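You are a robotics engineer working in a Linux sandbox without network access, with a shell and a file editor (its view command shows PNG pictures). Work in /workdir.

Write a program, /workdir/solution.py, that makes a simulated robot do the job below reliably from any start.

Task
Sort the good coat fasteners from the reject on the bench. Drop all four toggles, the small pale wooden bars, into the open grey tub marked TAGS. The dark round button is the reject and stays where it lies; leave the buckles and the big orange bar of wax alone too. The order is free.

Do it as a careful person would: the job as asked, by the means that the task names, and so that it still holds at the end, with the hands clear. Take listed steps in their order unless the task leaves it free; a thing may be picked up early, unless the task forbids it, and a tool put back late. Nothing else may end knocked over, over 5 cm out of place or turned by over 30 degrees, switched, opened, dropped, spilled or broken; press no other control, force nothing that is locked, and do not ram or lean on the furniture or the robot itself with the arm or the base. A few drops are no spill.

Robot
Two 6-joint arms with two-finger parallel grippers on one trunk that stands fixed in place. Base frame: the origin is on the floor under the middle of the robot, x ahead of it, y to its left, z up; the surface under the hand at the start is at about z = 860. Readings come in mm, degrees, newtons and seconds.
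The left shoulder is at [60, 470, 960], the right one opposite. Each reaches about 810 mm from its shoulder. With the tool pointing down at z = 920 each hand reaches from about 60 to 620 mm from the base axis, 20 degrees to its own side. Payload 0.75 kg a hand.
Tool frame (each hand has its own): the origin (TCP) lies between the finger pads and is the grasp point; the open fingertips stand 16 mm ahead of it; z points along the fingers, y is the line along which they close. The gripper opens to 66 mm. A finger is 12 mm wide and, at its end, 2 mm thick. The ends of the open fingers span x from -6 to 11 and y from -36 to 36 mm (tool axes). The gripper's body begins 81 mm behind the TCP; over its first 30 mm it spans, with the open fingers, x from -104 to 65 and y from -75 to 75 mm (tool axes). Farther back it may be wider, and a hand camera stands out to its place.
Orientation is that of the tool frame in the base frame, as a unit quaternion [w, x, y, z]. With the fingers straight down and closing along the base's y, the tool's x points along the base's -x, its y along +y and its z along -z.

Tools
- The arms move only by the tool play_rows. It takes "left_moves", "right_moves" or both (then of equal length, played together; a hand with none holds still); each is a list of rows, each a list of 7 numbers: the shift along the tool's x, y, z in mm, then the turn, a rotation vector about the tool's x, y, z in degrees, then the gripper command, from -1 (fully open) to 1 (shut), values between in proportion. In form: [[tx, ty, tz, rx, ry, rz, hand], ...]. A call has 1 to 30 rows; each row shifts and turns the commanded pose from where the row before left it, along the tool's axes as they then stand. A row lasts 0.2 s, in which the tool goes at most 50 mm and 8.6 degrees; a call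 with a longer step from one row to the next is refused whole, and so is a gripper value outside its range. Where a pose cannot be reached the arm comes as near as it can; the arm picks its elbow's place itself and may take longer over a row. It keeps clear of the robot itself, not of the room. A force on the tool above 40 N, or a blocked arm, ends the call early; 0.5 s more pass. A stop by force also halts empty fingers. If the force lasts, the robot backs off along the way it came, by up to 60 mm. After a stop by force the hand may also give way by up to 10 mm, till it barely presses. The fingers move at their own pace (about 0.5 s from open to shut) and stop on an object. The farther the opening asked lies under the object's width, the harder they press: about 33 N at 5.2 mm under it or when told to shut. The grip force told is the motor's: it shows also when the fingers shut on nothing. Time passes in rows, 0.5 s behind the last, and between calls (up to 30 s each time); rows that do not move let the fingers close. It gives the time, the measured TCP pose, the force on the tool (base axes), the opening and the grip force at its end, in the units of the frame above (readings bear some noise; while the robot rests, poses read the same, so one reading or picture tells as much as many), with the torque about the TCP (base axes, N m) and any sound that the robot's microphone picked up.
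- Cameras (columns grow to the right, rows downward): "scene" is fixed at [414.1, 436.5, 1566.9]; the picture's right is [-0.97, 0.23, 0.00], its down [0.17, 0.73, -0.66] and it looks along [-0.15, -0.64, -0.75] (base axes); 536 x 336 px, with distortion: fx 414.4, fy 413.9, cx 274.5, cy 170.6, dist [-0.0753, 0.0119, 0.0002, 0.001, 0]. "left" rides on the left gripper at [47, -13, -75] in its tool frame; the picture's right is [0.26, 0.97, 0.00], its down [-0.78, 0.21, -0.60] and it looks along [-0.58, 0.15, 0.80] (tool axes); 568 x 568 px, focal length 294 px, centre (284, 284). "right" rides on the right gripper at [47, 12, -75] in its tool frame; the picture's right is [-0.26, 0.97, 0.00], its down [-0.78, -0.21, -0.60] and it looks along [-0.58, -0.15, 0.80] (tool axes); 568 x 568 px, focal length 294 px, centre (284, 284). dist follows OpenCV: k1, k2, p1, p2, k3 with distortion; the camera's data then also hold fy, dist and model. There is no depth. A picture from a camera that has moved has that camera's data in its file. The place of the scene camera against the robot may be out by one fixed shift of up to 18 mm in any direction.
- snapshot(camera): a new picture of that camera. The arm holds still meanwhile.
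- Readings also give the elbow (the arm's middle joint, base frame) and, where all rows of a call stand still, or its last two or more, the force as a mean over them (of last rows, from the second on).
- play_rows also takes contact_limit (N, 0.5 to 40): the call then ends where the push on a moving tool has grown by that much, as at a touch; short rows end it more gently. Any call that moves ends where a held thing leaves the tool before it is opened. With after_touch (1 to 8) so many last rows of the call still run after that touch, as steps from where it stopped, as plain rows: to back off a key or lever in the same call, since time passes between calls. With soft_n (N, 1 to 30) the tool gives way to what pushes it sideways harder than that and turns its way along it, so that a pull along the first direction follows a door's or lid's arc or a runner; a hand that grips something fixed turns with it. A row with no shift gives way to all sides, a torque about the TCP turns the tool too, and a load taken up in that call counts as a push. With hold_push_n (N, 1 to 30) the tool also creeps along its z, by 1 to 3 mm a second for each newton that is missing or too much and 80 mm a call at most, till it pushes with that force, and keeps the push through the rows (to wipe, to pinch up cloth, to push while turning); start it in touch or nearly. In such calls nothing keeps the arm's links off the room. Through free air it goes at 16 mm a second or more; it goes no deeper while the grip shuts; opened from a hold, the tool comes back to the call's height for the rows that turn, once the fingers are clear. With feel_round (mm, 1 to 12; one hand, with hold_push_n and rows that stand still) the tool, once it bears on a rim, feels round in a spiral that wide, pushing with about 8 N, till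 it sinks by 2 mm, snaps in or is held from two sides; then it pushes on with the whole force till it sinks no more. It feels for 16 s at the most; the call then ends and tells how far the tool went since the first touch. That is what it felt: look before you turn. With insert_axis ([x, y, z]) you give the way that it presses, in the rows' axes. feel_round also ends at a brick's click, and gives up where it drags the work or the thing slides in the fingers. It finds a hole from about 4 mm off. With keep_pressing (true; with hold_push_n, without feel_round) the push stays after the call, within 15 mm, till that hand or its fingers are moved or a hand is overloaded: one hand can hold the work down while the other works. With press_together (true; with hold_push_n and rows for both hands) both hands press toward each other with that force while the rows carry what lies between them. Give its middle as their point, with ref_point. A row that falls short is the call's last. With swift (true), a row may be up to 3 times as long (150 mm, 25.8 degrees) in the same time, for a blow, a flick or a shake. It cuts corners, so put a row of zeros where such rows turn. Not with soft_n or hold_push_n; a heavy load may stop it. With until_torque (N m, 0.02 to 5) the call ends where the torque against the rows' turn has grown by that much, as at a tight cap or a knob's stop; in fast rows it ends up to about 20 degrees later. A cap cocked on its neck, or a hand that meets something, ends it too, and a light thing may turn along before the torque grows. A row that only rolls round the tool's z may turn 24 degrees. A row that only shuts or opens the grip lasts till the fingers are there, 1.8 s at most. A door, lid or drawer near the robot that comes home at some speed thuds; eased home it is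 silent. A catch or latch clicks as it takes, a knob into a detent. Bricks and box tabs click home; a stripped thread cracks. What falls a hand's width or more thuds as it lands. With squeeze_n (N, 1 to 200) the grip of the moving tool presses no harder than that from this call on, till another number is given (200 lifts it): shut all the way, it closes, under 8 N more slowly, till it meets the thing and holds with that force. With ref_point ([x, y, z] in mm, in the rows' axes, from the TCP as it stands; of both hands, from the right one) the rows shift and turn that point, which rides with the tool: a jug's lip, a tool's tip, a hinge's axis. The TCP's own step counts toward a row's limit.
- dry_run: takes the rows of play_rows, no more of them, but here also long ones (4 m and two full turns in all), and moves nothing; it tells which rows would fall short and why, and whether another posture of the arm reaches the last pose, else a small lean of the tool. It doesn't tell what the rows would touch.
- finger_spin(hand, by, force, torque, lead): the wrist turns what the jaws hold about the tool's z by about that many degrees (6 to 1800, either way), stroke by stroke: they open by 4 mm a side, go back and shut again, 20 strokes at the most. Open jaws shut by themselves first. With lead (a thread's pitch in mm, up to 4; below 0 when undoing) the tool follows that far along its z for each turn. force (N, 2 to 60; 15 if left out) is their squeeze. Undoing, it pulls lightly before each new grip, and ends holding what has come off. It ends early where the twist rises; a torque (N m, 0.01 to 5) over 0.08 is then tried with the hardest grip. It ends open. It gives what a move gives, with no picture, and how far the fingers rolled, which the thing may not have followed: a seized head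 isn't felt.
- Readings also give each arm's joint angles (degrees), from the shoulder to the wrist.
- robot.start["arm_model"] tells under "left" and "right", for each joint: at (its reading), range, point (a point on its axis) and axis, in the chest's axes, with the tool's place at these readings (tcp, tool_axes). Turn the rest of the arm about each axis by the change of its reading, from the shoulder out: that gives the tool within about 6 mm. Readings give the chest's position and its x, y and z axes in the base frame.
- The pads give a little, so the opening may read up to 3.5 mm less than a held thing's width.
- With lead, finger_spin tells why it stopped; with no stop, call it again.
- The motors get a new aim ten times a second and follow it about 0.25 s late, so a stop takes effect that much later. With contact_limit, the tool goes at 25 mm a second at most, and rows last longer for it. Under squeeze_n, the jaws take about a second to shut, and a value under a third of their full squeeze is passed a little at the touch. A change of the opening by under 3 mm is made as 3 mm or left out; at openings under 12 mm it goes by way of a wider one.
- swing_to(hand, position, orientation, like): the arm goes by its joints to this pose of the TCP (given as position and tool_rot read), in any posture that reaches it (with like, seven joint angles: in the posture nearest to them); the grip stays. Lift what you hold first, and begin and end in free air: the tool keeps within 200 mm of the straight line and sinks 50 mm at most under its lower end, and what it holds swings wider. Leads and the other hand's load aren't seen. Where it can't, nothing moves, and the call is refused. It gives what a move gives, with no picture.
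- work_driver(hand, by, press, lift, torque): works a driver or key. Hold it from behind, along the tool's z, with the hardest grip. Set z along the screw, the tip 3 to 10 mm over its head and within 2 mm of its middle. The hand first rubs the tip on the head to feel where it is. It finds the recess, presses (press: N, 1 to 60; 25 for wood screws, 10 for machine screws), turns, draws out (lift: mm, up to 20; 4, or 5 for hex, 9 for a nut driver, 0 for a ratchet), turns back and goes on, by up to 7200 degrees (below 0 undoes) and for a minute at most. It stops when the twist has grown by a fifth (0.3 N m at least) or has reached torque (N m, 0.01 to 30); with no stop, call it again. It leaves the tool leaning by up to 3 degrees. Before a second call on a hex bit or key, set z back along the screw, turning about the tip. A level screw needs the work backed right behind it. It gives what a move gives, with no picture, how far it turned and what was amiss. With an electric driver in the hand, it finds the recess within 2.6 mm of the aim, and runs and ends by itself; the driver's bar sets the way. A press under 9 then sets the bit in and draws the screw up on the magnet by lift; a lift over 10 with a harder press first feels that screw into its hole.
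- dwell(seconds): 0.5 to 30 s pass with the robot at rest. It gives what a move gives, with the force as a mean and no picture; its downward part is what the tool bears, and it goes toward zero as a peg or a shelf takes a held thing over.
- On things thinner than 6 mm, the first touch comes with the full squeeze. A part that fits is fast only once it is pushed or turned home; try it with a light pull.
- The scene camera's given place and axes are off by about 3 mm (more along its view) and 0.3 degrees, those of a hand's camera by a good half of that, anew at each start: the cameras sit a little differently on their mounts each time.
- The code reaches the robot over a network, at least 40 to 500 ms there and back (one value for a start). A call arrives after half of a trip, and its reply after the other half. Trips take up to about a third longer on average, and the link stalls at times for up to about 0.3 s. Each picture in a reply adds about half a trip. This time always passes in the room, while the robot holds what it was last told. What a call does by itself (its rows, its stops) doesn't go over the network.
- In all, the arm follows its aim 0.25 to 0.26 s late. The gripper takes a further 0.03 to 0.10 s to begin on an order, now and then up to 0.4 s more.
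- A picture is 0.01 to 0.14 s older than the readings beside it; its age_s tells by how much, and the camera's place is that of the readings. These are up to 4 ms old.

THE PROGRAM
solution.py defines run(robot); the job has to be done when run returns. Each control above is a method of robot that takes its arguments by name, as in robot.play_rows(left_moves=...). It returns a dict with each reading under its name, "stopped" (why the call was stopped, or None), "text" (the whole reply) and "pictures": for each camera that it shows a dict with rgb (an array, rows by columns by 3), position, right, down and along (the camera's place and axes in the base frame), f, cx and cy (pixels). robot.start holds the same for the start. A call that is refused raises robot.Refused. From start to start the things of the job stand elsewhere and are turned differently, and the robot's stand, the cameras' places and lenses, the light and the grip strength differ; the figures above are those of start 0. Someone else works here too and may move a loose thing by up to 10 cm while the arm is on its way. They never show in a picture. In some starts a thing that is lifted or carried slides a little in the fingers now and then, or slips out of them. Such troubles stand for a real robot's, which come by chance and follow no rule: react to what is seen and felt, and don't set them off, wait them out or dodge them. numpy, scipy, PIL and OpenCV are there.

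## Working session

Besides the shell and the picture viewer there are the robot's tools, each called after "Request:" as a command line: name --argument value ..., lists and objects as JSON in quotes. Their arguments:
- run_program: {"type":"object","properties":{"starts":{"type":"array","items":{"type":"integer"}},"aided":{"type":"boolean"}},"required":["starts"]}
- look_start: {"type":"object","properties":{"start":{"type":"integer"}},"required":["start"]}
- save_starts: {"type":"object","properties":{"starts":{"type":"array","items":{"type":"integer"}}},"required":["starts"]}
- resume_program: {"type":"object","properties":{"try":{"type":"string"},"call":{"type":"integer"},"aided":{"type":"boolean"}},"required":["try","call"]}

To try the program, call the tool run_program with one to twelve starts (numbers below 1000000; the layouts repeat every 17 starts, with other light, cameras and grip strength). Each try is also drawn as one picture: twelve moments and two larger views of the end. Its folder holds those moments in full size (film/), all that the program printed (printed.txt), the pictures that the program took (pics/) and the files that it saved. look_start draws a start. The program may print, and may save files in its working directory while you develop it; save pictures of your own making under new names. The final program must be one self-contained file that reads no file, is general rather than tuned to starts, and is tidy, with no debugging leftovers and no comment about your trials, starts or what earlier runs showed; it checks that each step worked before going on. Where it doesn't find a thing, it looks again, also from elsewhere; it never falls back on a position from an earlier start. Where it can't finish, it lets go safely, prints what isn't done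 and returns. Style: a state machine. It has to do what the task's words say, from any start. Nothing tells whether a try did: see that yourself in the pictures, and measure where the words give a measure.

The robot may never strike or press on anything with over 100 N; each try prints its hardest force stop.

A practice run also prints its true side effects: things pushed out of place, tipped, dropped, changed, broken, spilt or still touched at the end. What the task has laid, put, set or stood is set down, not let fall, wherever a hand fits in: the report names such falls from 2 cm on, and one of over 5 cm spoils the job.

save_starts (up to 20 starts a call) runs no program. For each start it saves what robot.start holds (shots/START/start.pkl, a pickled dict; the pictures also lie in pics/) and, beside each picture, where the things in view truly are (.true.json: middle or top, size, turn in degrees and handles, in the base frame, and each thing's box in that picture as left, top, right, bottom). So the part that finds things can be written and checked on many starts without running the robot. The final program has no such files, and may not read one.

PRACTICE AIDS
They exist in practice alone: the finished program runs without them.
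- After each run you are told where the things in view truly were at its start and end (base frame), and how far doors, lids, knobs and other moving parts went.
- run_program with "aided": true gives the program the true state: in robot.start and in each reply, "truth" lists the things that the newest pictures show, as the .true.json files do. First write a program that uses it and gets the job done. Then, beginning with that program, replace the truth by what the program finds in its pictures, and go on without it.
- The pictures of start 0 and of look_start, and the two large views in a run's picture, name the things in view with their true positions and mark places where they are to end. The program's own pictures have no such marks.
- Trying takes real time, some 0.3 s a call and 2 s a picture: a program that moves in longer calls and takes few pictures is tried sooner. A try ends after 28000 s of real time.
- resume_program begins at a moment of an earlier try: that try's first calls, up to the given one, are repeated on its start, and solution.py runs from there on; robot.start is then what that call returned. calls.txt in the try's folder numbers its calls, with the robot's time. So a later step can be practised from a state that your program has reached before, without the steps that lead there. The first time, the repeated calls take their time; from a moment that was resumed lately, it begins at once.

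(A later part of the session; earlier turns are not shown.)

Request:
run_program --starts '[3402,3410,3411,3412,3413,3414,3415,3416]'

```text
start 3402: the program ran to its end; ended at 364 s after 245 calls; force stops 0; side effects: none; picture: runs/016_start3402/film.png
truly, at the start (base frame, mm): toggle middle [427.0, -125.0, 865.0], turned 75.0 degrees; tag tub middle [504.0, 21.0, 890.0], turned 16.0 degrees; toggle middle [332.0, -104.0, 865.0], turned 138.0 degrees; toggle middle [445.0, 205.0, 865.0], turned 144.0 degrees; toggle middle [329.0, 170.0, 865.0], turned 101.0 degrees; belt buckle middle [371.0, 270.0, 864.0], turned -90.0 degrees; coat button middle [367.0, -230.0, 863.0], turned -90.0 degrees; shoe polisher start key middle [558.0, -160.0, 1020.0], slid to -0.0 (shut 0.0, open 2.0); shoe polisher stop key middle [558.0, -220.0, 1020.0], slid to -0.0 (shut 0.0, open 2.0); belt buckle middle [371.0, 380.0, 864.0], turned -90.0 degrees; bar of shoe wax middle [347.0, -360.0, 875.0], turned -6.0 degrees; ultrasonic cleaner power switch middle [506.0, 355.0, 907.0], slid to -0.0 (shut 0.0, open 16.0); ultrasonic cleaner timer dial middle [505.0, 420.0, 907.0], turned to 0.0 degrees (shut 0.0, open 70.0)
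truly, at the end (base frame, mm): toggle middle [491.0, 39.0, 869.0], turned 17.0 degrees; tag tub middle [504.0, 21.0, 890.0], turned 16.0 degrees; toggle middle [517.0, 29.0, 869.0], turned 67.0 degrees; bar of shoe wax middle [347.0, -360.0, 875.0], turned -6.0 degrees; belt buckle middle [371.0, 270.0, 864.0], turned -90.0 degrees; belt buckle middle [371.0, 380.0, 864.0], turned -90.0 degrees; coat button middle [367.0, -230.0, 863.0], turned -90.0 degrees; ultrasonic cleaner power switch middle [506.0, 355.0, 907.0], slid to -0.0 (shut 0.0, open 16.0); shoe polisher stop key middle [558.0, -220.0, 1020.0], slid to -0.0 (shut 0.0, open 2.0); ultrasonic cleaner timer dial middle [505.0, 420.0, 907.0], turned to 0.0 degrees (shut 0.0, open 70.0); shoe polisher start key middle [558.0, -160.0, 1020.0], slid to -0.0 (shut 0.0, open 2.0); shoe polisher brush middle [640.0, -370.0, 995.0], turned to 0.0 degrees (shut 0.0, open 360.0); ultrasonic cleaner lid middle [625.0, 450.0, 977.0], turned to -0.0 degrees (shut 0.0, open 100.0); leather shoe middle [480.0, -618.0, 906.0], turned -90.0 degrees
truly, parts that move: shoe polisher start key slides from 0 (shut) to 2 (open) mm: -0 at the start, -0 to -0 on the way, -0 at the end; shoe polisher stop key slides from 0 (shut) to 2 (open) mm: -0 at the start, -0 to -0 on the way, -0 at the end; ultrasonic cleaner power switch slides from 0 (shut) to 16 (open) mm: -0 at the start, -0 to -0 on the way, -0 at the end; ultrasonic cleaner timer dial turns from 0 (shut) to 70 (open) degrees: 0 at the start, 0 to 0 on the way, 0 at the end; shoe polisher brush turns from 0 (shut) to 360 (open) degrees: 0 at the start, 0 to 0 on the way, 0 at the end; ultrasonic cleaner start key slides from 0 (shut) to 2 (open) mm: -0 at the start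, -0 to -0 on the way, -0 at the end; ultrasonic cleaner lid turns from 0 (shut) to 100 (open) degrees: -0 at the start, -0 to -0 on the way, -0 at the end; shoe care bench wax drawer slides from 0 (shut) to 300 (open) mm: 0 at the start, 0 to 0 on the way, 0 at the end
GRASP: the toggle is not where it was
All four toggles are in the tub.

start 3410: the program ran to its end; ended at 279 s after 200 calls; force stops 0; side effects: none; picture: runs/016_start3410/film.png
truly, at the start (base frame, mm): toggle middle [453.0, -196.0, 865.0], turned -76.0 degrees; tag tub middle [396.0, -93.0, 890.0], turned -177.0 degrees; toggle middle [350.0, -199.0, 865.0], turned -68.0 degrees; toggle middle [432.0, 24.0, 865.0], turned -15.0 degrees; toggle middle [420.0, 110.0, 865.0], turned -29.0 degrees; shoe polisher stop key middle [558.0, -220.0, 1020.0], slid to -0.0 (shut 0.0, open 2.0); shoe polisher start key middle [558.0, -160.0, 1020.0], slid to -0.0 (shut 0.0, open 2.0); coat button middle [420.0, -297.0, 863.0], turned -90.0 degrees; belt buckle middle [371.0, 270.0, 864.0], turned -90.0 degrees; bar of shoe wax middle [400.0, -427.0, 875.0], turned -6.0 degrees; belt buckle middle [371.0, 380.0, 864.0], turned -90.0 degrees; ultrasonic cleaner power switch middle [506.0, 355.0, 907.0], slid to -0.0 (shut 0.0, open 16.0); shoe polisher brush middle [640.0, -370.0, 995.0], turned to 0.0 degrees (shut 0.0, open 360.0); ultrasonic cleaner timer dial middle [505.0, 420.0, 907.0], turned to 0.0 degrees (shut 0.0, open 70.0)
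truly, at the end (base frame, mm): toggle middle [361.0, -91.0, 869.0], turned 0.0 degrees; tag tub middle [396.0, -93.0, 890.0], turned -177.0 degrees; toggle middle [405.0, -91.0, 869.0], turned -58.0 degrees; toggle middle [433.0, -100.0, 869.0], turned 107.0 degrees; toggle middle [386.0, -114.0, 870.0], turned 48.0 degrees; belt buckle middle [371.0, 270.0, 864.0], turned -90.0 degrees; belt buckle middle [371.0, 380.0, 864.0], turned -90.0 degrees; coat button middle [420.0, -297.0, 863.0], turned -90.0 degrees; bar of shoe wax middle [400.0, -427.0, 875.0], turned -6.0 degrees; shoe polisher stop key middle [558.0, -220.0, 1020.0], slid to -0.0 (shut 0.0, open 2.0); ultrasonic cleaner power switch middle [506.0, 355.0, 907.0], slid to -0.0 (shut 0.0, open 16.0); ultrasonic cleaner timer dial middle [505.0, 420.0, 907.0], turned to 0.0 degrees (shut 0.0, open 70.0); shoe polisher start key middle [558.0, -160.0, 1020.0], slid to -0.0 (shut 0.0, open 2.0); ultrasonic cleaner start key middle [513.0, 510.0, 893.0], slid to -0.0 (shut 0.0, open 2.0); shoe polisher brush middle [640.0, -370.0, 995.0], turned to 0.0 degrees (shut 0.0, open 360.0); ultrasonic cleaner lid middle [625.0, 450.0, 977.0], turned to -0.0 degrees (shut 0.0, open 100.0)
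truly, parts that move: shoe polisher stop key slides from 0 (shut) to 2 (open) mm: -0 at the start, -0 to -0 on the way, -0 at the end; shoe polisher start key slides from 0 (shut) to 2 (open) mm: -0 at the start, -0 to -0 on the way, -0 at the end; ultrasonic cleaner power switch slides from 0 (shut) to 16 (open) mm: -0 at the start, -0 to -0 on the way, -0 at the end; shoe polisher brush turns from 0 (shut) to 360 (open) degrees: 0 at the start, 0 to 0 on the way, 0 at the end; ultrasonic cleaner timer dial turns from 0 (shut) to 70 (open) degrees: 0 at the start, 0 to 0 on the way, 0 at the end; ultrasonic cleaner lid turns from 0 (shut) to 100 (open) degrees: -0 at the start, -0 to -0 on the way, -0 at the end; ultrasonic cleaner start key slides from 0 (shut) to 2 (open) mm: -0 at the start, -0 to -0 on the way, -0 at the end; shoe care bench brushes drawer slides from 0 (shut) to 300 (open) mm: 0 at the start, 0 to 0 on the way, 0 at the end
All four toggles are in the tub.

start 3411: the program ran to its end; ended at 306 s after 191 calls; force stops 0; side effects: none; picture: runs/016_start3411/film.png
truly, at the start (base frame, mm): toggle middle [472.0, -161.0, 865.0], turned -56.0 degrees; tag tub middle [461.0, -53.0, 890.0], turned 90.0 degrees; toggle middle [315.0, -42.0, 865.0], turned 122.0 degrees; toggle middle [306.0, 173.0, 865.0], turned 89.0 degrees; toggle middle [357.0, 109.0, 865.0], turned -36.0 degrees; coat button middle [358.0, -230.0, 863.0], turned -90.0 degrees; shoe polisher start key middle [558.0, -160.0, 1020.0], slid to -0.0 (shut 0.0, open 2.0); belt buckle middle [371.0, 270.0, 864.0], turned -90.0 degrees; shoe polisher stop key middle [558.0, -220.0, 1020.0], slid to -0.0 (shut 0.0, open 2.0); bar of shoe wax middle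 [338.0, -360.0, 875.0], turned -6.0 degrees; belt buckle middle [371.0, 380.0, 864.0], turned -90.0 degrees; ultrasonic cleaner power switch middle [506.0, 355.0, 907.0], slid to -0.0 (shut 0.0, open 16.0); ultrasonic cleaner timer dial middle [505.0, 420.0, 907.0], turned to 0.0 degrees (shut 0.0, open 70.0)
truly, at the end (base frame, mm): toggle middle [461.0, -20.0, 869.0], turned -163.0 degrees; tag tub middle [461.0, -53.0, 890.0], turned 90.0 degrees; toggle middle [462.0, -68.0, 869.0], turned -179.0 degrees; toggle middle [473.0, -66.0, 879.0], turned 96.0 degrees; toggle middle [489.0, -46.0, 869.0], turned -69.0 degrees; bar of shoe wax middle [338.0, -360.0, 875.0], turned -6.0 degrees; belt buckle middle [371.0, 270.0, 864.0], turned -90.0 degrees; belt buckle middle [371.0, 380.0, 864.0], turned -90.0 degrees; coat button middle [358.0, -230.0, 863.0], turned -90.0 degrees; ultrasonic cleaner power switch middle [506.0, 355.0, 907.0], slid to -0.0 (shut 0.0, open 16.0); ultrasonic cleaner timer dial middle [505.0, 420.0, 907.0], turned to 0.0 degrees (shut 0.0, open 70.0); shoe polisher start key middle [558.0, -160.0, 1020.0], slid to -0.0 (shut 0.0, open 2.0); shoe polisher brush middle [640.0, -370.0, 995.0], turned to 0.0 degrees (shut 0.0, open 360.0); ultrasonic cleaner lid middle [625.0, 450.0, 977.0], turned to -0.0 degrees (shut 0.0, open 100.0)
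truly, parts that move: shoe polisher start key slides from 0 (shut) to 2 (open) mm: -0 at the start, -0 to -0 on the way, -0 at the end; shoe polisher stop key slides from 0 (shut) to 2 (open) mm: -0 at the start, -0 to -0 on the way, -0 at the end; ultrasonic cleaner power switch slides from 0 (shut) to 16 (open) mm: -0 at the start, -0 to -0 on the way, -0 at the end; ultrasonic cleaner timer dial turns from 0 (shut) to 70 (open) degrees: 0 at the start, 0 to 0 on the way, 0 at the end; shoe polisher brush turns from 0 (shut) to 360 (open) degrees: 0 at the start, 0 to 0 on the way, 0 at the end; ultrasonic cleaner start key slides from 0 (shut) to 2 (open) mm: -0 at the start, -0 to -0 on the way, -0 at the end; ultrasonic cleaner lid turns from 0 (shut) to 100 (open) degrees: -0 at the start, -0 to -0 on the way, -0 at the end; shoe care bench brushes drawer slides from 0 (shut) to 300 (open) mm: 0 at the start, 0 to 0 on the way, 0 at the end
All four toggles are in the tub.

start 3412: the program ran to its end; ended at 326 s after 193 calls; force stops 0; side effects: none; picture: runs/016_start3412/film.png
truly, at the start (base frame, mm): toggle middle [518.0, -147.0, 865.0], turned -164.0 degrees; tag tub middle [401.0, -1.0, 890.0], turned 85.0 degrees; toggle middle [345.0, -257.0, 865.0], turned -75.0 degrees; toggle middle [415.0, 145.0, 865.0], turned -126.0 degrees; toggle middle [356.0, 108.0, 865.0], turned -87.0 degrees; shoe polisher start key middle [558.0, -210.0, 1020.0], slid to -0.0 (shut 0.0, open 2.0); coat button middle [420.0, -244.0, 863.0], turned -90.0 degrees; shoe polisher stop key middle [558.0, -270.0, 1020.0], slid to -0.0 (shut 0.0, open 2.0); belt buckle middle [371.0, 220.0, 864.0], turned -90.0 degrees; bar of shoe wax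 middle [400.0, -374.0, 875.0], turned -6.0 degrees; belt buckle middle [371.0, 330.0, 864.0], turned -90.0 degrees; ultrasonic cleaner timer dial middle [505.0, 370.0, 907.0], turned to 0.0 degrees (shut 0.0, open 70.0); shoe polisher brush middle [640.0, -420.0, 995.0], turned to 0.0 degrees (shut 0.0, open 360.0)
truly, at the end (base frame, mm): toggle middle [406.0, 35.0, 869.0], turned -153.0 degrees; tag tub middle [401.0, -1.0, 890.0], turned 85.0 degrees; toggle middle [400.0, -32.0, 869.0], turned -100.0 degrees; toggle middle [401.0, 11.0, 869.0], turned -176.0 degrees; toggle middle [418.0, -38.0, 869.0], turned -103.0 degrees; belt buckle middle [371.0, 330.0, 864.0], turned -90.0 degrees; bar of shoe wax middle [400.0, -374.0, 875.0], turned -6.0 degrees; belt buckle middle [371.0, 220.0, 864.0], turned -90.0 degrees; shoe polisher stop key middle [558.0, -270.0, 1020.0], slid to -0.0 (shut 0.0, open 2.0); coat button middle [420.0, -244.0, 863.0], turned -90.0 degrees; ultrasonic cleaner power switch middle [506.0, 305.0, 907.0], slid to -0.0 (shut 0.0, open 16.0); ultrasonic cleaner timer dial middle [505.0, 370.0, 907.0], turned to 0.0 degrees (shut 0.0, open 70.0); shoe polisher start key middle [558.0, -210.0, 1020.0], slid to -0.0 (shut 0.0, open 2.0); ultrasonic cleaner start key middle [513.0, 460.0, 893.0], slid to -0.0 (shut 0.0, open 2.0); ultrasonic cleaner lid middle [625.0, 400.0, 977.0], turned to -0.0 degrees (shut 0.0, open 100.0); shoe polisher brush middle [640.0, -420.0, 995.0], turned to 0.0 degrees (shut 0.0, open 360.0)
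truly, parts that move: shoe polisher start key slides from 0 (shut) to 2 (open) mm: -0 at the start, -0 to -0 on the way, -0 at the end; shoe polisher stop key slides from 0 (shut) to 2 (open) mm: -0 at the start, -0 to -0 on the way, -0 at the end; ultrasonic cleaner timer dial turns from 0 (shut) to 70 (open) degrees: 0 at the start, 0 to 0 on the way, 0 at the end; shoe polisher brush turns from 0 (shut) to 360 (open) degrees: 0 at the start, 0 to 0 on the way, 0 at the end; ultrasonic cleaner lid turns from 0 (shut) to 100 (open) degrees: -0 at the start, -0 to -0 on the way, -0 at the end; ultrasonic cleaner power switch slides from 0 (shut) to 16 (open) mm: -0 at the start, -0 to -0 on the way, -0 at the end; ultrasonic cleaner start key slides from 0 (shut) to 2 (open) mm: -0 at the start, -0 to -0 on the way, -0 at the end; shoe care bench wax drawer slides from 0 (shut) to 300 (open) mm: 0 at the start, 0 to 0 on the way, 0 at the end
All four toggles are in the tub.

start 3413: the program ran to its end; ended at 303 s after 202 calls; force stops 0; side effects: none; picture: runs/016_start3413/film.png
truly, at the start (base frame, mm): toggle middle [440.0, -178.0, 865.0], turned -39.0 degrees; tag tub middle [539.0, -23.0, 890.0], turned -176.0 degrees; toggle middle [363.0, -199.0, 865.0], turned 159.0 degrees; toggle middle [497.0, 78.0, 865.0], turned -65.0 degrees; toggle middle [357.0, -26.0, 865.0], turned 136.0 degrees; shoe polisher start key middle [558.0, -210.0, 1020.0], slid to -0.0 (shut 0.0, open 2.0); coat button middle [420.0, -244.0, 863.0], turned -90.0 degrees; shoe polisher stop key middle [558.0, -270.0, 1020.0], slid to -0.0 (shut 0.0, open 2.0); belt buckle middle [371.0, 220.0, 864.0], turned -90.0 degrees; bar of shoe wax middle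 [400.0, -374.0, 875.0], turned -6.0 degrees; belt buckle middle [371.0, 330.0, 864.0], turned -90.0 degrees; shoe polisher brush middle [640.0, -420.0, 995.0], turned to 0.0 degrees (shut 0.0, open 360.0); ultrasonic cleaner timer dial middle [505.0, 370.0, 907.0], turned to 0.0 degrees (shut 0.0, open 70.0)
truly, at the end (base frame, mm): toggle middle [551.0, -18.0, 869.0], turned -87.0 degrees; tag tub middle [539.0, -23.0, 890.0], turned -176.0 degrees; toggle middle [524.0, -18.0, 869.0], turned 111.0 degrees; toggle middle [524.0, -47.0, 869.0], turned -165.0 degrees; toggle middle [570.0, -17.0, 869.0], turned 100.0 degrees; belt buckle middle [371.0, 330.0, 864.0], turned -90.0 degrees; bar of shoe wax middle [400.0, -374.0, 875.0], turned -6.0 degrees; belt buckle middle [371.0, 220.0, 864.0], turned -90.0 degrees; shoe polisher stop key middle [558.0, -270.0, 1020.0], slid to -0.0 (shut 0.0, open 2.0); coat button middle [420.0, -244.0, 863.0], turned -90.0 degrees; shoe polisher start key middle [558.0, -210.0, 1020.0], slid to -0.0 (shut 0.0, open 2.0); ultrasonic cleaner lid middle [625.0, 400.0, 977.0], turned to -0.0 degrees (shut 0.0, open 100.0); shoe polisher brush middle [640.0, -420.0, 995.0], turned to 0.0 degrees (shut 0.0, open 360.0)
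truly, parts that move: shoe polisher start key slides from 0 (shut) to 2 (open) mm: -0 at the start, -0 to -0 on the way, -0 at the end; shoe polisher stop key slides from 0 (shut) to 2 (open) mm: -0 at the start, -0 to -0 on the way, -0 at the end; shoe polisher brush turns from 0 (shut) to 360 (open) degrees: 0 at the start, 0 to 0 on the way, 0 at the end; ultrasonic cleaner timer dial turns from 0 (shut) to 70 (open) degrees: 0 at the start, 0 to 0 on the way, 0 at the end; ultrasonic cleaner lid turns from 0 (shut) to 100 (open) degrees: -0 at the start, -0 to -0 on the way, -0 at the end; ultrasonic cleaner power switch slides from 0 (shut) to 16 (open) mm: -0 at the start, -0 to -0 on the way, -0 at the end; ultrasonic cleaner start key slides from 0 (shut) to 2 (open) mm: -0 at the start, -0 to -0 on the way, -0 at the end; shoe care bench brushes drawer slides from 0 (shut) to 300 (open) mm: 0 at the start, 0 to 0 on the way, 0 at the end
All four toggles are in the tub.

start 3414: the program ran to its end; ended at 295 s after 192 calls; force stops 0; side effects: none; picture: runs/016_start3414/film.png
truly, at the start (base frame, mm): toggle middle [359.0, -2.0, 865.0], turned -60.0 degrees; tag tub middle [447.0, 91.0, 890.0], turned 179.0 degrees; toggle middle [310.0, 59.0, 865.0], turned -165.0 degrees; toggle middle [387.0, 240.0, 865.0], turned 153.0 degrees; toggle middle [267.0, 205.0, 865.0], turned 80.0 degrees; shoe polisher start key middle [508.0, -110.0, 1020.0], slid to -0.0 (shut 0.0, open 2.0); belt buckle middle [321.0, 320.0, 864.0], turned -90.0 degrees; ultrasonic cleaner power switch middle [456.0, 405.0, 907.0], slid to -0.0 (shut 0.0, open 16.0); coat button middle [370.0, -84.0, 863.0], turned -90.0 degrees; shoe polisher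 stop key middle [508.0, -170.0, 1020.0], slid to -0.0 (shut 0.0, open 2.0); belt buckle middle [321.0, 430.0, 864.0], turned -90.0 degrees; bar of shoe wax middle [350.0, -214.0, 875.0], turned -6.0 degrees; ultrasonic cleaner lid middle [575.0, 500.0, 977.0], turned to -0.0 degrees (shut 0.0, open 100.0); ultrasonic cleaner start key middle [464.0, 560.0, 893.0], slid to -0.0 (shut 0.0, open 2.0); shoe polisher brush middle [590.0, -320.0, 995.0], turned to 0.0 degrees (shut 0.0, open 360.0)
truly, at the end (base frame, mm): toggle middle [440.0, 118.0, 869.0], turned -19.0 degrees; tag tub middle [447.0, 91.0, 890.0], turned 179.0 degrees; toggle middle [437.0, 91.0, 869.0], turned -158.0 degrees; toggle middle [477.0, 68.0, 869.0], turned 100.0 degrees; toggle middle [452.0, 62.0, 870.0], turned -51.0 degrees; belt buckle middle [321.0, 320.0, 864.0], turned -90.0 degrees; bar of shoe wax middle [350.0, -214.0, 875.0], turned -6.0 degrees; belt buckle middle [321.0, 430.0, 864.0], turned -90.0 degrees; ultrasonic cleaner power switch middle [456.0, 405.0, 907.0], slid to -0.0 (shut 0.0, open 16.0); shoe polisher stop key middle [508.0, -170.0, 1020.0], slid to -0.0 (shut 0.0, open 2.0); ultrasonic cleaner timer dial middle [455.0, 470.0, 907.0], turned to 0.0 degrees (shut 0.0, open 70.0); shoe polisher start key middle [508.0, -110.0, 1020.0], slid to -0.0 (shut 0.0, open 2.0); shoe polisher brush middle [590.0, -320.0, 995.0], turned to 0.0 degrees (shut 0.0, open 360.0); coat button middle [370.0, -84.0, 863.0], turned -90.0 degrees; leather shoe middle [430.0, -568.0, 906.0], turned -90.0 degrees; ultrasonic cleaner lid middle [575.0, 500.0, 977.0], turned to -0.0 degrees (shut 0.0, open 100.0)
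truly, parts that move: shoe polisher start key slides from 0 (shut) to 2 (open) mm: -0 at the start, -0 to -0 on the way, -0 at the end; ultrasonic cleaner power switch slides from 0 (shut) to 16 (open) mm: -0 at the start, -0 to -0 on the way, -0 at the end; shoe polisher stop key slides from 0 (shut) to 2 (open) mm: -0 at the start, -0 to -0 on the way, -0 at the end; ultrasonic cleaner lid turns from 0 (shut) to 100 (open) degrees: -0 at the start, -0 to -0 on the way, -0 at the end; ultrasonic cleaner start key slides from 0 (shut) to 2 (open) mm: -0 at the start, -0 to -0 on the way, -0 at the end; shoe polisher brush turns from 0 (shut) to 360 (open) degrees: 0 at the start, 0 to 0 on the way, 0 at the end; shoe care bench brushes drawer slides from 0 (shut) to 300 (open) mm: 0 at the start, 0 to 0 on the way, 0 at the end; ultrasonic cleaner timer dial turns from 0 (shut) to 70 (open) degrees: 0 at the start, 0 to 0 on the way, 0 at the end
All four toggles are in the tub.

start 3415: the program ran to its end; ended at 358 s after 244 calls; force stops 0; side effects: none; picture: runs/016_start3415/film.png
truly, at the start (base frame, mm): toggle middle [418.0, -203.0, 865.0], turned 0.0 degrees; tag tub middle [377.0, -82.0, 890.0], turned 127.0 degrees; toggle middle [346.0, -203.0, 865.0], turned -50.0 degrees; toggle middle [357.0, 61.0, 865.0], turned -119.0 degrees; toggle middle [267.0, 127.0, 865.0], turned -176.0 degrees; shoe polisher start key middle [508.0, -160.0, 1020.0], slid to -0.0 (shut 0.0, open 2.0); shoe polisher stop key middle [508.0, -220.0, 1020.0], slid to -0.0 (shut 0.0, open 2.0); coat button middle [370.0, -308.0, 863.0], turned -90.0 degrees; belt buckle middle [321.0, 270.0, 864.0], turned -90.0 degrees; shoe polisher brush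 middle [590.0, -370.0, 995.0], turned to 0.0 degrees (shut 0.0, open 360.0); bar of shoe wax middle [350.0, -438.0, 875.0], turned -6.0 degrees; ultrasonic cleaner power switch middle [455.0, 355.0, 907.0], slid to -0.0 (shut 0.0, open 16.0); belt buckle middle [321.0, 380.0, 864.0], turned -90.0 degrees
truly, at the end (base frame, mm): toggle middle [400.0, -74.0, 870.0], turned -28.0 degrees; tag tub middle [377.0, -82.0, 890.0], turned 126.0 degrees; toggle middle [360.0, -56.0, 869.0], turned -61.0 degrees; toggle middle [366.0, -117.0, 869.0], turned -135.0 degrees; toggle middle [388.0, -95.0, 869.0], turned 142.0 degrees; belt buckle middle [321.0, 270.0, 864.0], turned -90.0 degrees; belt buckle middle [321.0, 380.0, 864.0], turned -90.0 degrees; shoe polisher stop key middle [508.0, -220.0, 1020.0], slid to -0.0 (shut 0.0, open 2.0); coat button middle [370.0, -308.0, 863.0], turned -90.0 degrees; ultrasonic cleaner power switch middle [455.0, 355.0, 907.0], slid to -0.0 (shut 0.0, open 16.0); bar of shoe wax middle [350.0, -438.0, 875.0], turned -6.0 degrees; ultrasonic cleaner timer dial middle [455.0, 420.0, 907.0], turned to 0.0 degrees (shut 0.0, open 70.0); shoe polisher start key middle [508.0, -160.0, 1020.0], slid to -0.0 (shut 0.0, open 2.0); shoe polisher brush middle [590.0, -370.0, 995.0], turned to 0.0 degrees (shut 0.0, open 360.0); ultrasonic cleaner lid middle [575.0, 450.0, 977.0], turned to -0.0 degrees (shut 0.0, open 100.0); leather shoe middle [430.0, -618.0, 906.0], turned -90.0 degrees
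truly, parts that move: shoe polisher start key slides from 0 (shut) to 2 (open) mm: -0 at the start, -0 to -0 on the way, -0 at the end; shoe polisher stop key slides from 0 (shut) to 2 (open) mm: -0 at the start, -0 to -0 on the way, -0 at the end; shoe polisher brush turns from 0 (shut) to 360 (open) degrees: 0 at the start, 0 to 0 on the way, 0 at the end; ultrasonic cleaner power switch slides from 0 (shut) to 16 (open) mm: -0 at the start, -0 to -0 on the way, -0 at the end; ultrasonic cleaner lid turns from 0 (shut) to 100 (open) degrees: -0 at the start, -0 to -0 on the way, -0 at the end; ultrasonic cleaner timer dial turns from 0 (shut) to 70 (open) degrees: 0 at the start, 0 to 0 on the way, 0 at the end; ultrasonic cleaner start key slides from 0 (shut) to 2 (open) mm: -0 at the start, -0 to -0 on the way, -0 at the end; shoe care bench wax drawer slides from 0 (shut) to 300 (open) mm: 0 at the start, 0 to 0 on the way, 0 at the end
GRASP: the toggle is not where it was
All four toggles are in the tub.

start 3416: the program ran to its end; ended at 310 s after 197 calls; force stops 0; side effects: none; picture: runs/016_start3416/film.png
truly, at the start (base frame, mm): toggle middle [456.0, -69.0, 865.0], turned -35.0 degrees; tag tub middle [471.0, 84.0, 890.0], turned -36.0 degrees; toggle middle [376.0, -118.0, 865.0], turned 133.0 degrees; toggle middle [484.0, 209.0, 865.0], turned -175.0 degrees; toggle middle [311.0, 57.0, 865.0], turned 77.0 degrees; coat button middle [366.0, -230.0, 863.0], turned -90.0 degrees; belt buckle middle [371.0, 270.0, 864.0], turned -90.0 degrees; shoe polisher start key middle [558.0, -160.0, 1020.0], slid to -0.0 (shut 0.0, open 2.0); shoe polisher stop key middle [558.0, -220.0, 1020.0], slid to -0.0 (shut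 0.0, open 2.0); belt buckle middle [371.0, 380.0, 864.0], turned -90.0 degrees; bar of shoe wax middle [346.0, -360.0, 875.0], turned -6.0 degrees; ultrasonic cleaner power switch middle [506.0, 355.0, 907.0], slid to -0.0 (shut 0.0, open 16.0); ultrasonic cleaner timer dial middle [505.0, 420.0, 907.0], turned to 0.0 degrees (shut 0.0, open 70.0)
truly, at the end (base frame, mm): toggle middle [475.0, 118.0, 869.0], turned 36.0 degrees; tag tub middle [471.0, 84.0, 890.0], turned -36.0 degrees; toggle middle [498.0, 64.0, 869.0], turned 101.0 degrees; toggle middle [463.0, 92.0, 869.0], turned 157.0 degrees; toggle middle [469.0, 60.0, 869.0], turned 121.0 degrees; bar of shoe wax middle [346.0, -360.0, 875.0], turned -6.0 degrees; belt buckle middle [371.0, 270.0, 864.0], turned -90.0 degrees; belt buckle middle [371.0, 380.0, 864.0], turned -90.0 degrees; coat button middle [366.0, -230.0, 863.0], turned -90.0 degrees; ultrasonic cleaner power switch middle [506.0, 355.0, 907.0], slid to -0.0 (shut 0.0, open 16.0); shoe polisher stop key middle [558.0, -220.0, 1020.0], slid to -0.0 (shut 0.0, open 2.0); ultrasonic cleaner timer dial middle [505.0, 420.0, 907.0], turned to 0.0 degrees (shut 0.0, open 70.0); shoe polisher start key middle [558.0, -160.0, 1020.0], slid to -0.0 (shut 0.0, open 2.0); ultrasonic cleaner start key middle [514.0, 510.0, 893.0], slid to -0.0 (shut 0.0, open 2.0); shoe polisher brush middle [640.0, -370.0, 995.0], turned to 0.0 degrees (shut 0.0, open 360.0); ultrasonic cleaner lid middle [625.0, 450.0, 977.0], turned to -0.0 degrees (shut 0.0, open 100.0)
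truly, parts that move: shoe polisher start key slides from 0 (shut) to 2 (open) mm: -0 at the start, -0 to -0 on the way, -0 at the end; shoe polisher stop key slides from 0 (shut) to 2 (open) mm: -0 at the start, -0 to -0 on the way, -0 at the end; ultrasonic cleaner power switch slides from 0 (shut) to 16 (open) mm: -0 at the start, -0 to -0 on the way, -0 at the end; ultrasonic cleaner timer dial turns from 0 (shut) to 70 (open) degrees: 0 at the start, 0 to 0 on the way, 0 at the end; shoe polisher brush turns from 0 (shut) to 360 (open) degrees: 0 at the start, 0 to 0 on the way, 0 at the end; ultrasonic cleaner start key slides from 0 (shut) to 2 (open) mm: -0 at the start, -0 to -0 on the way, -0 at the end; ultrasonic cleaner lid turns from 0 (shut) to 100 (open) degrees: -0 at the start, -0 to -0 on the way, -0 at the end; shoe care bench wax drawer slides from 0 (shut) to 300 (open) mm: 0 at the start, 0 to 0 on the way, 0 at the end
All four toggles are in the tub.
```

```bash
cd /workdir; md5sum solution.py; ls runs/016_start3402/ runs/016_start3402/pics | tail -50; cat runs/016_start3402/printed.txt
```

```text
03536931d3db767efa03fd94f2ac3068  solution.py
163_left.json
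163_left.png
181_left.json
181_left.png
182_right.json
182_right.png
184_left.json
184_left.png
185_right.json
185_right.png
194_left.json
194_left.png
195_right.json
195_right.png
200_right.json
200_right.png
201_left.json
201_left.png
205_right.json
205_right.png
221_right.json
221_right.png
222_left.json
222_left.png
224_right.json
224_right.png
225_left.json
225_left.png
234_right.json
234_right.png
235_left.json
235_left.png
240_right.json
240_right.png
241_left.json
241_left.png
245_right.json
245_right.png
262_right.json
262_right.png
263_left.json
263_left.png
265_right.json
265_right.png
266_left.json
266_left.png
275_right.json
275_right.png
276_left.json
276_left.png
GRASP: the toggle is not where it was
All four toggles are in the tub.
```

```bash
cd /workdir; python3 -c "
from PIL import Image
import glob
fs=sorted(glob.glob('runs/016_start3402/pics/*.png'))[-6:]
print(fs)
ims=[Image.open(f).convert('RGB') for f in fs]
W=Image.new('RGB',(568*3,568*2))
for i,im in enumerate(ims): W.paste(im,((i%3)*568,(i//3)*568))
W.save('/tmp/last3402.png')
"; tail -25 runs/016_start3402/calls.txt | cut -c1-160
```

```text
['runs/016_start3402/pics/262_right.png', 'runs/016_start3402/pics/263_left.png', 'runs/016_start3402/pics/265_right.png', 'runs/016_start3402/pics/266_left.png', 'runs/016_start3402/pics/275_right.png', 'runs/016_start3402/pics/276_left.png']
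221 327.6 s play_rows
222 328.4 s play_rows
223 330.0 s play_rows
224 331.2 s play_rows
225 333.4 s play_rows
226 336.7 s play_rows
227 336.8 s snapshot
228 336.9 s snapshot
229 338.4 s play_rows
230 338.4 s snapshot
231 338.6 s snapshot
232 339.8 s play_rows
233 341.2 s play_rows
234 342.8 s play_rows
235 344.0 s play_rows
236 346.1 s play_rows
237 347.7 s play_rows
238 352.7 s play_rows
239 352.8 s snapshot
240 352.9 s snapshot
241 359.6 s play_rows
242 361.0 s play_rows
243 362.0 s play_rows
244 363.4 s play_rows
245 364.2 s play_rows
```

View /tmp/last3402.png

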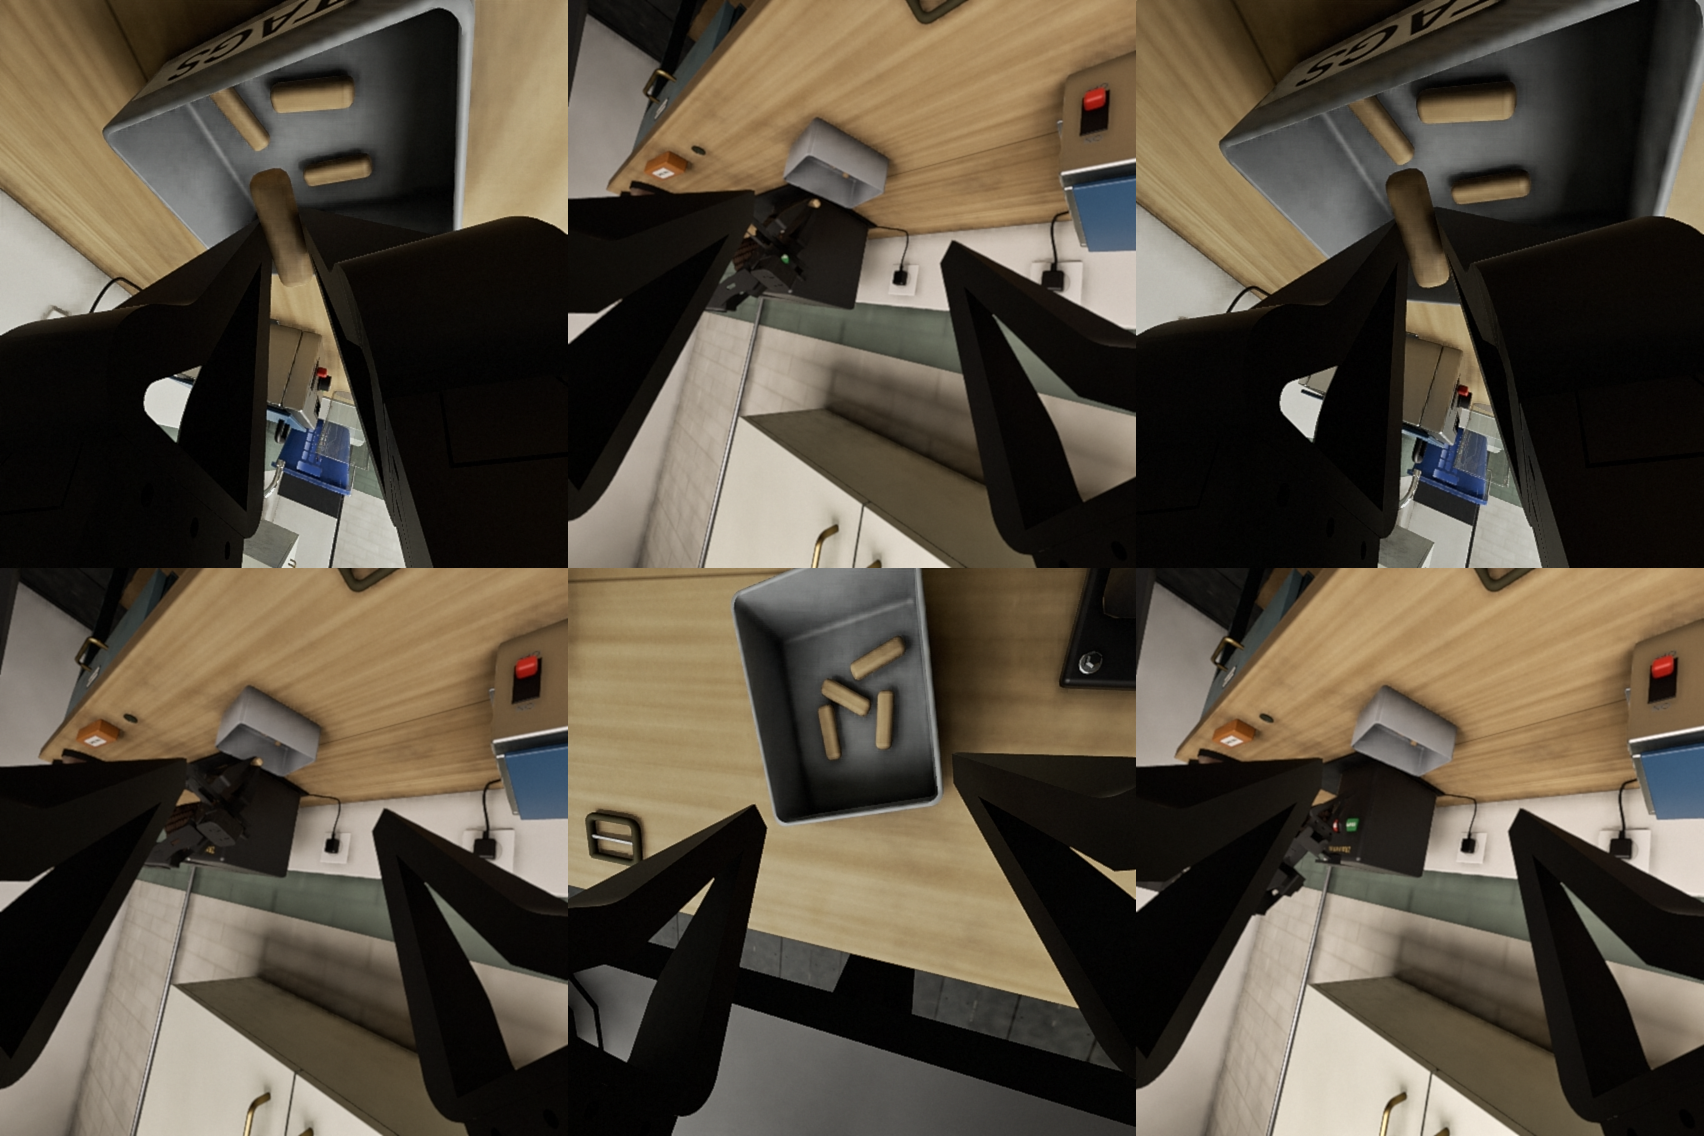

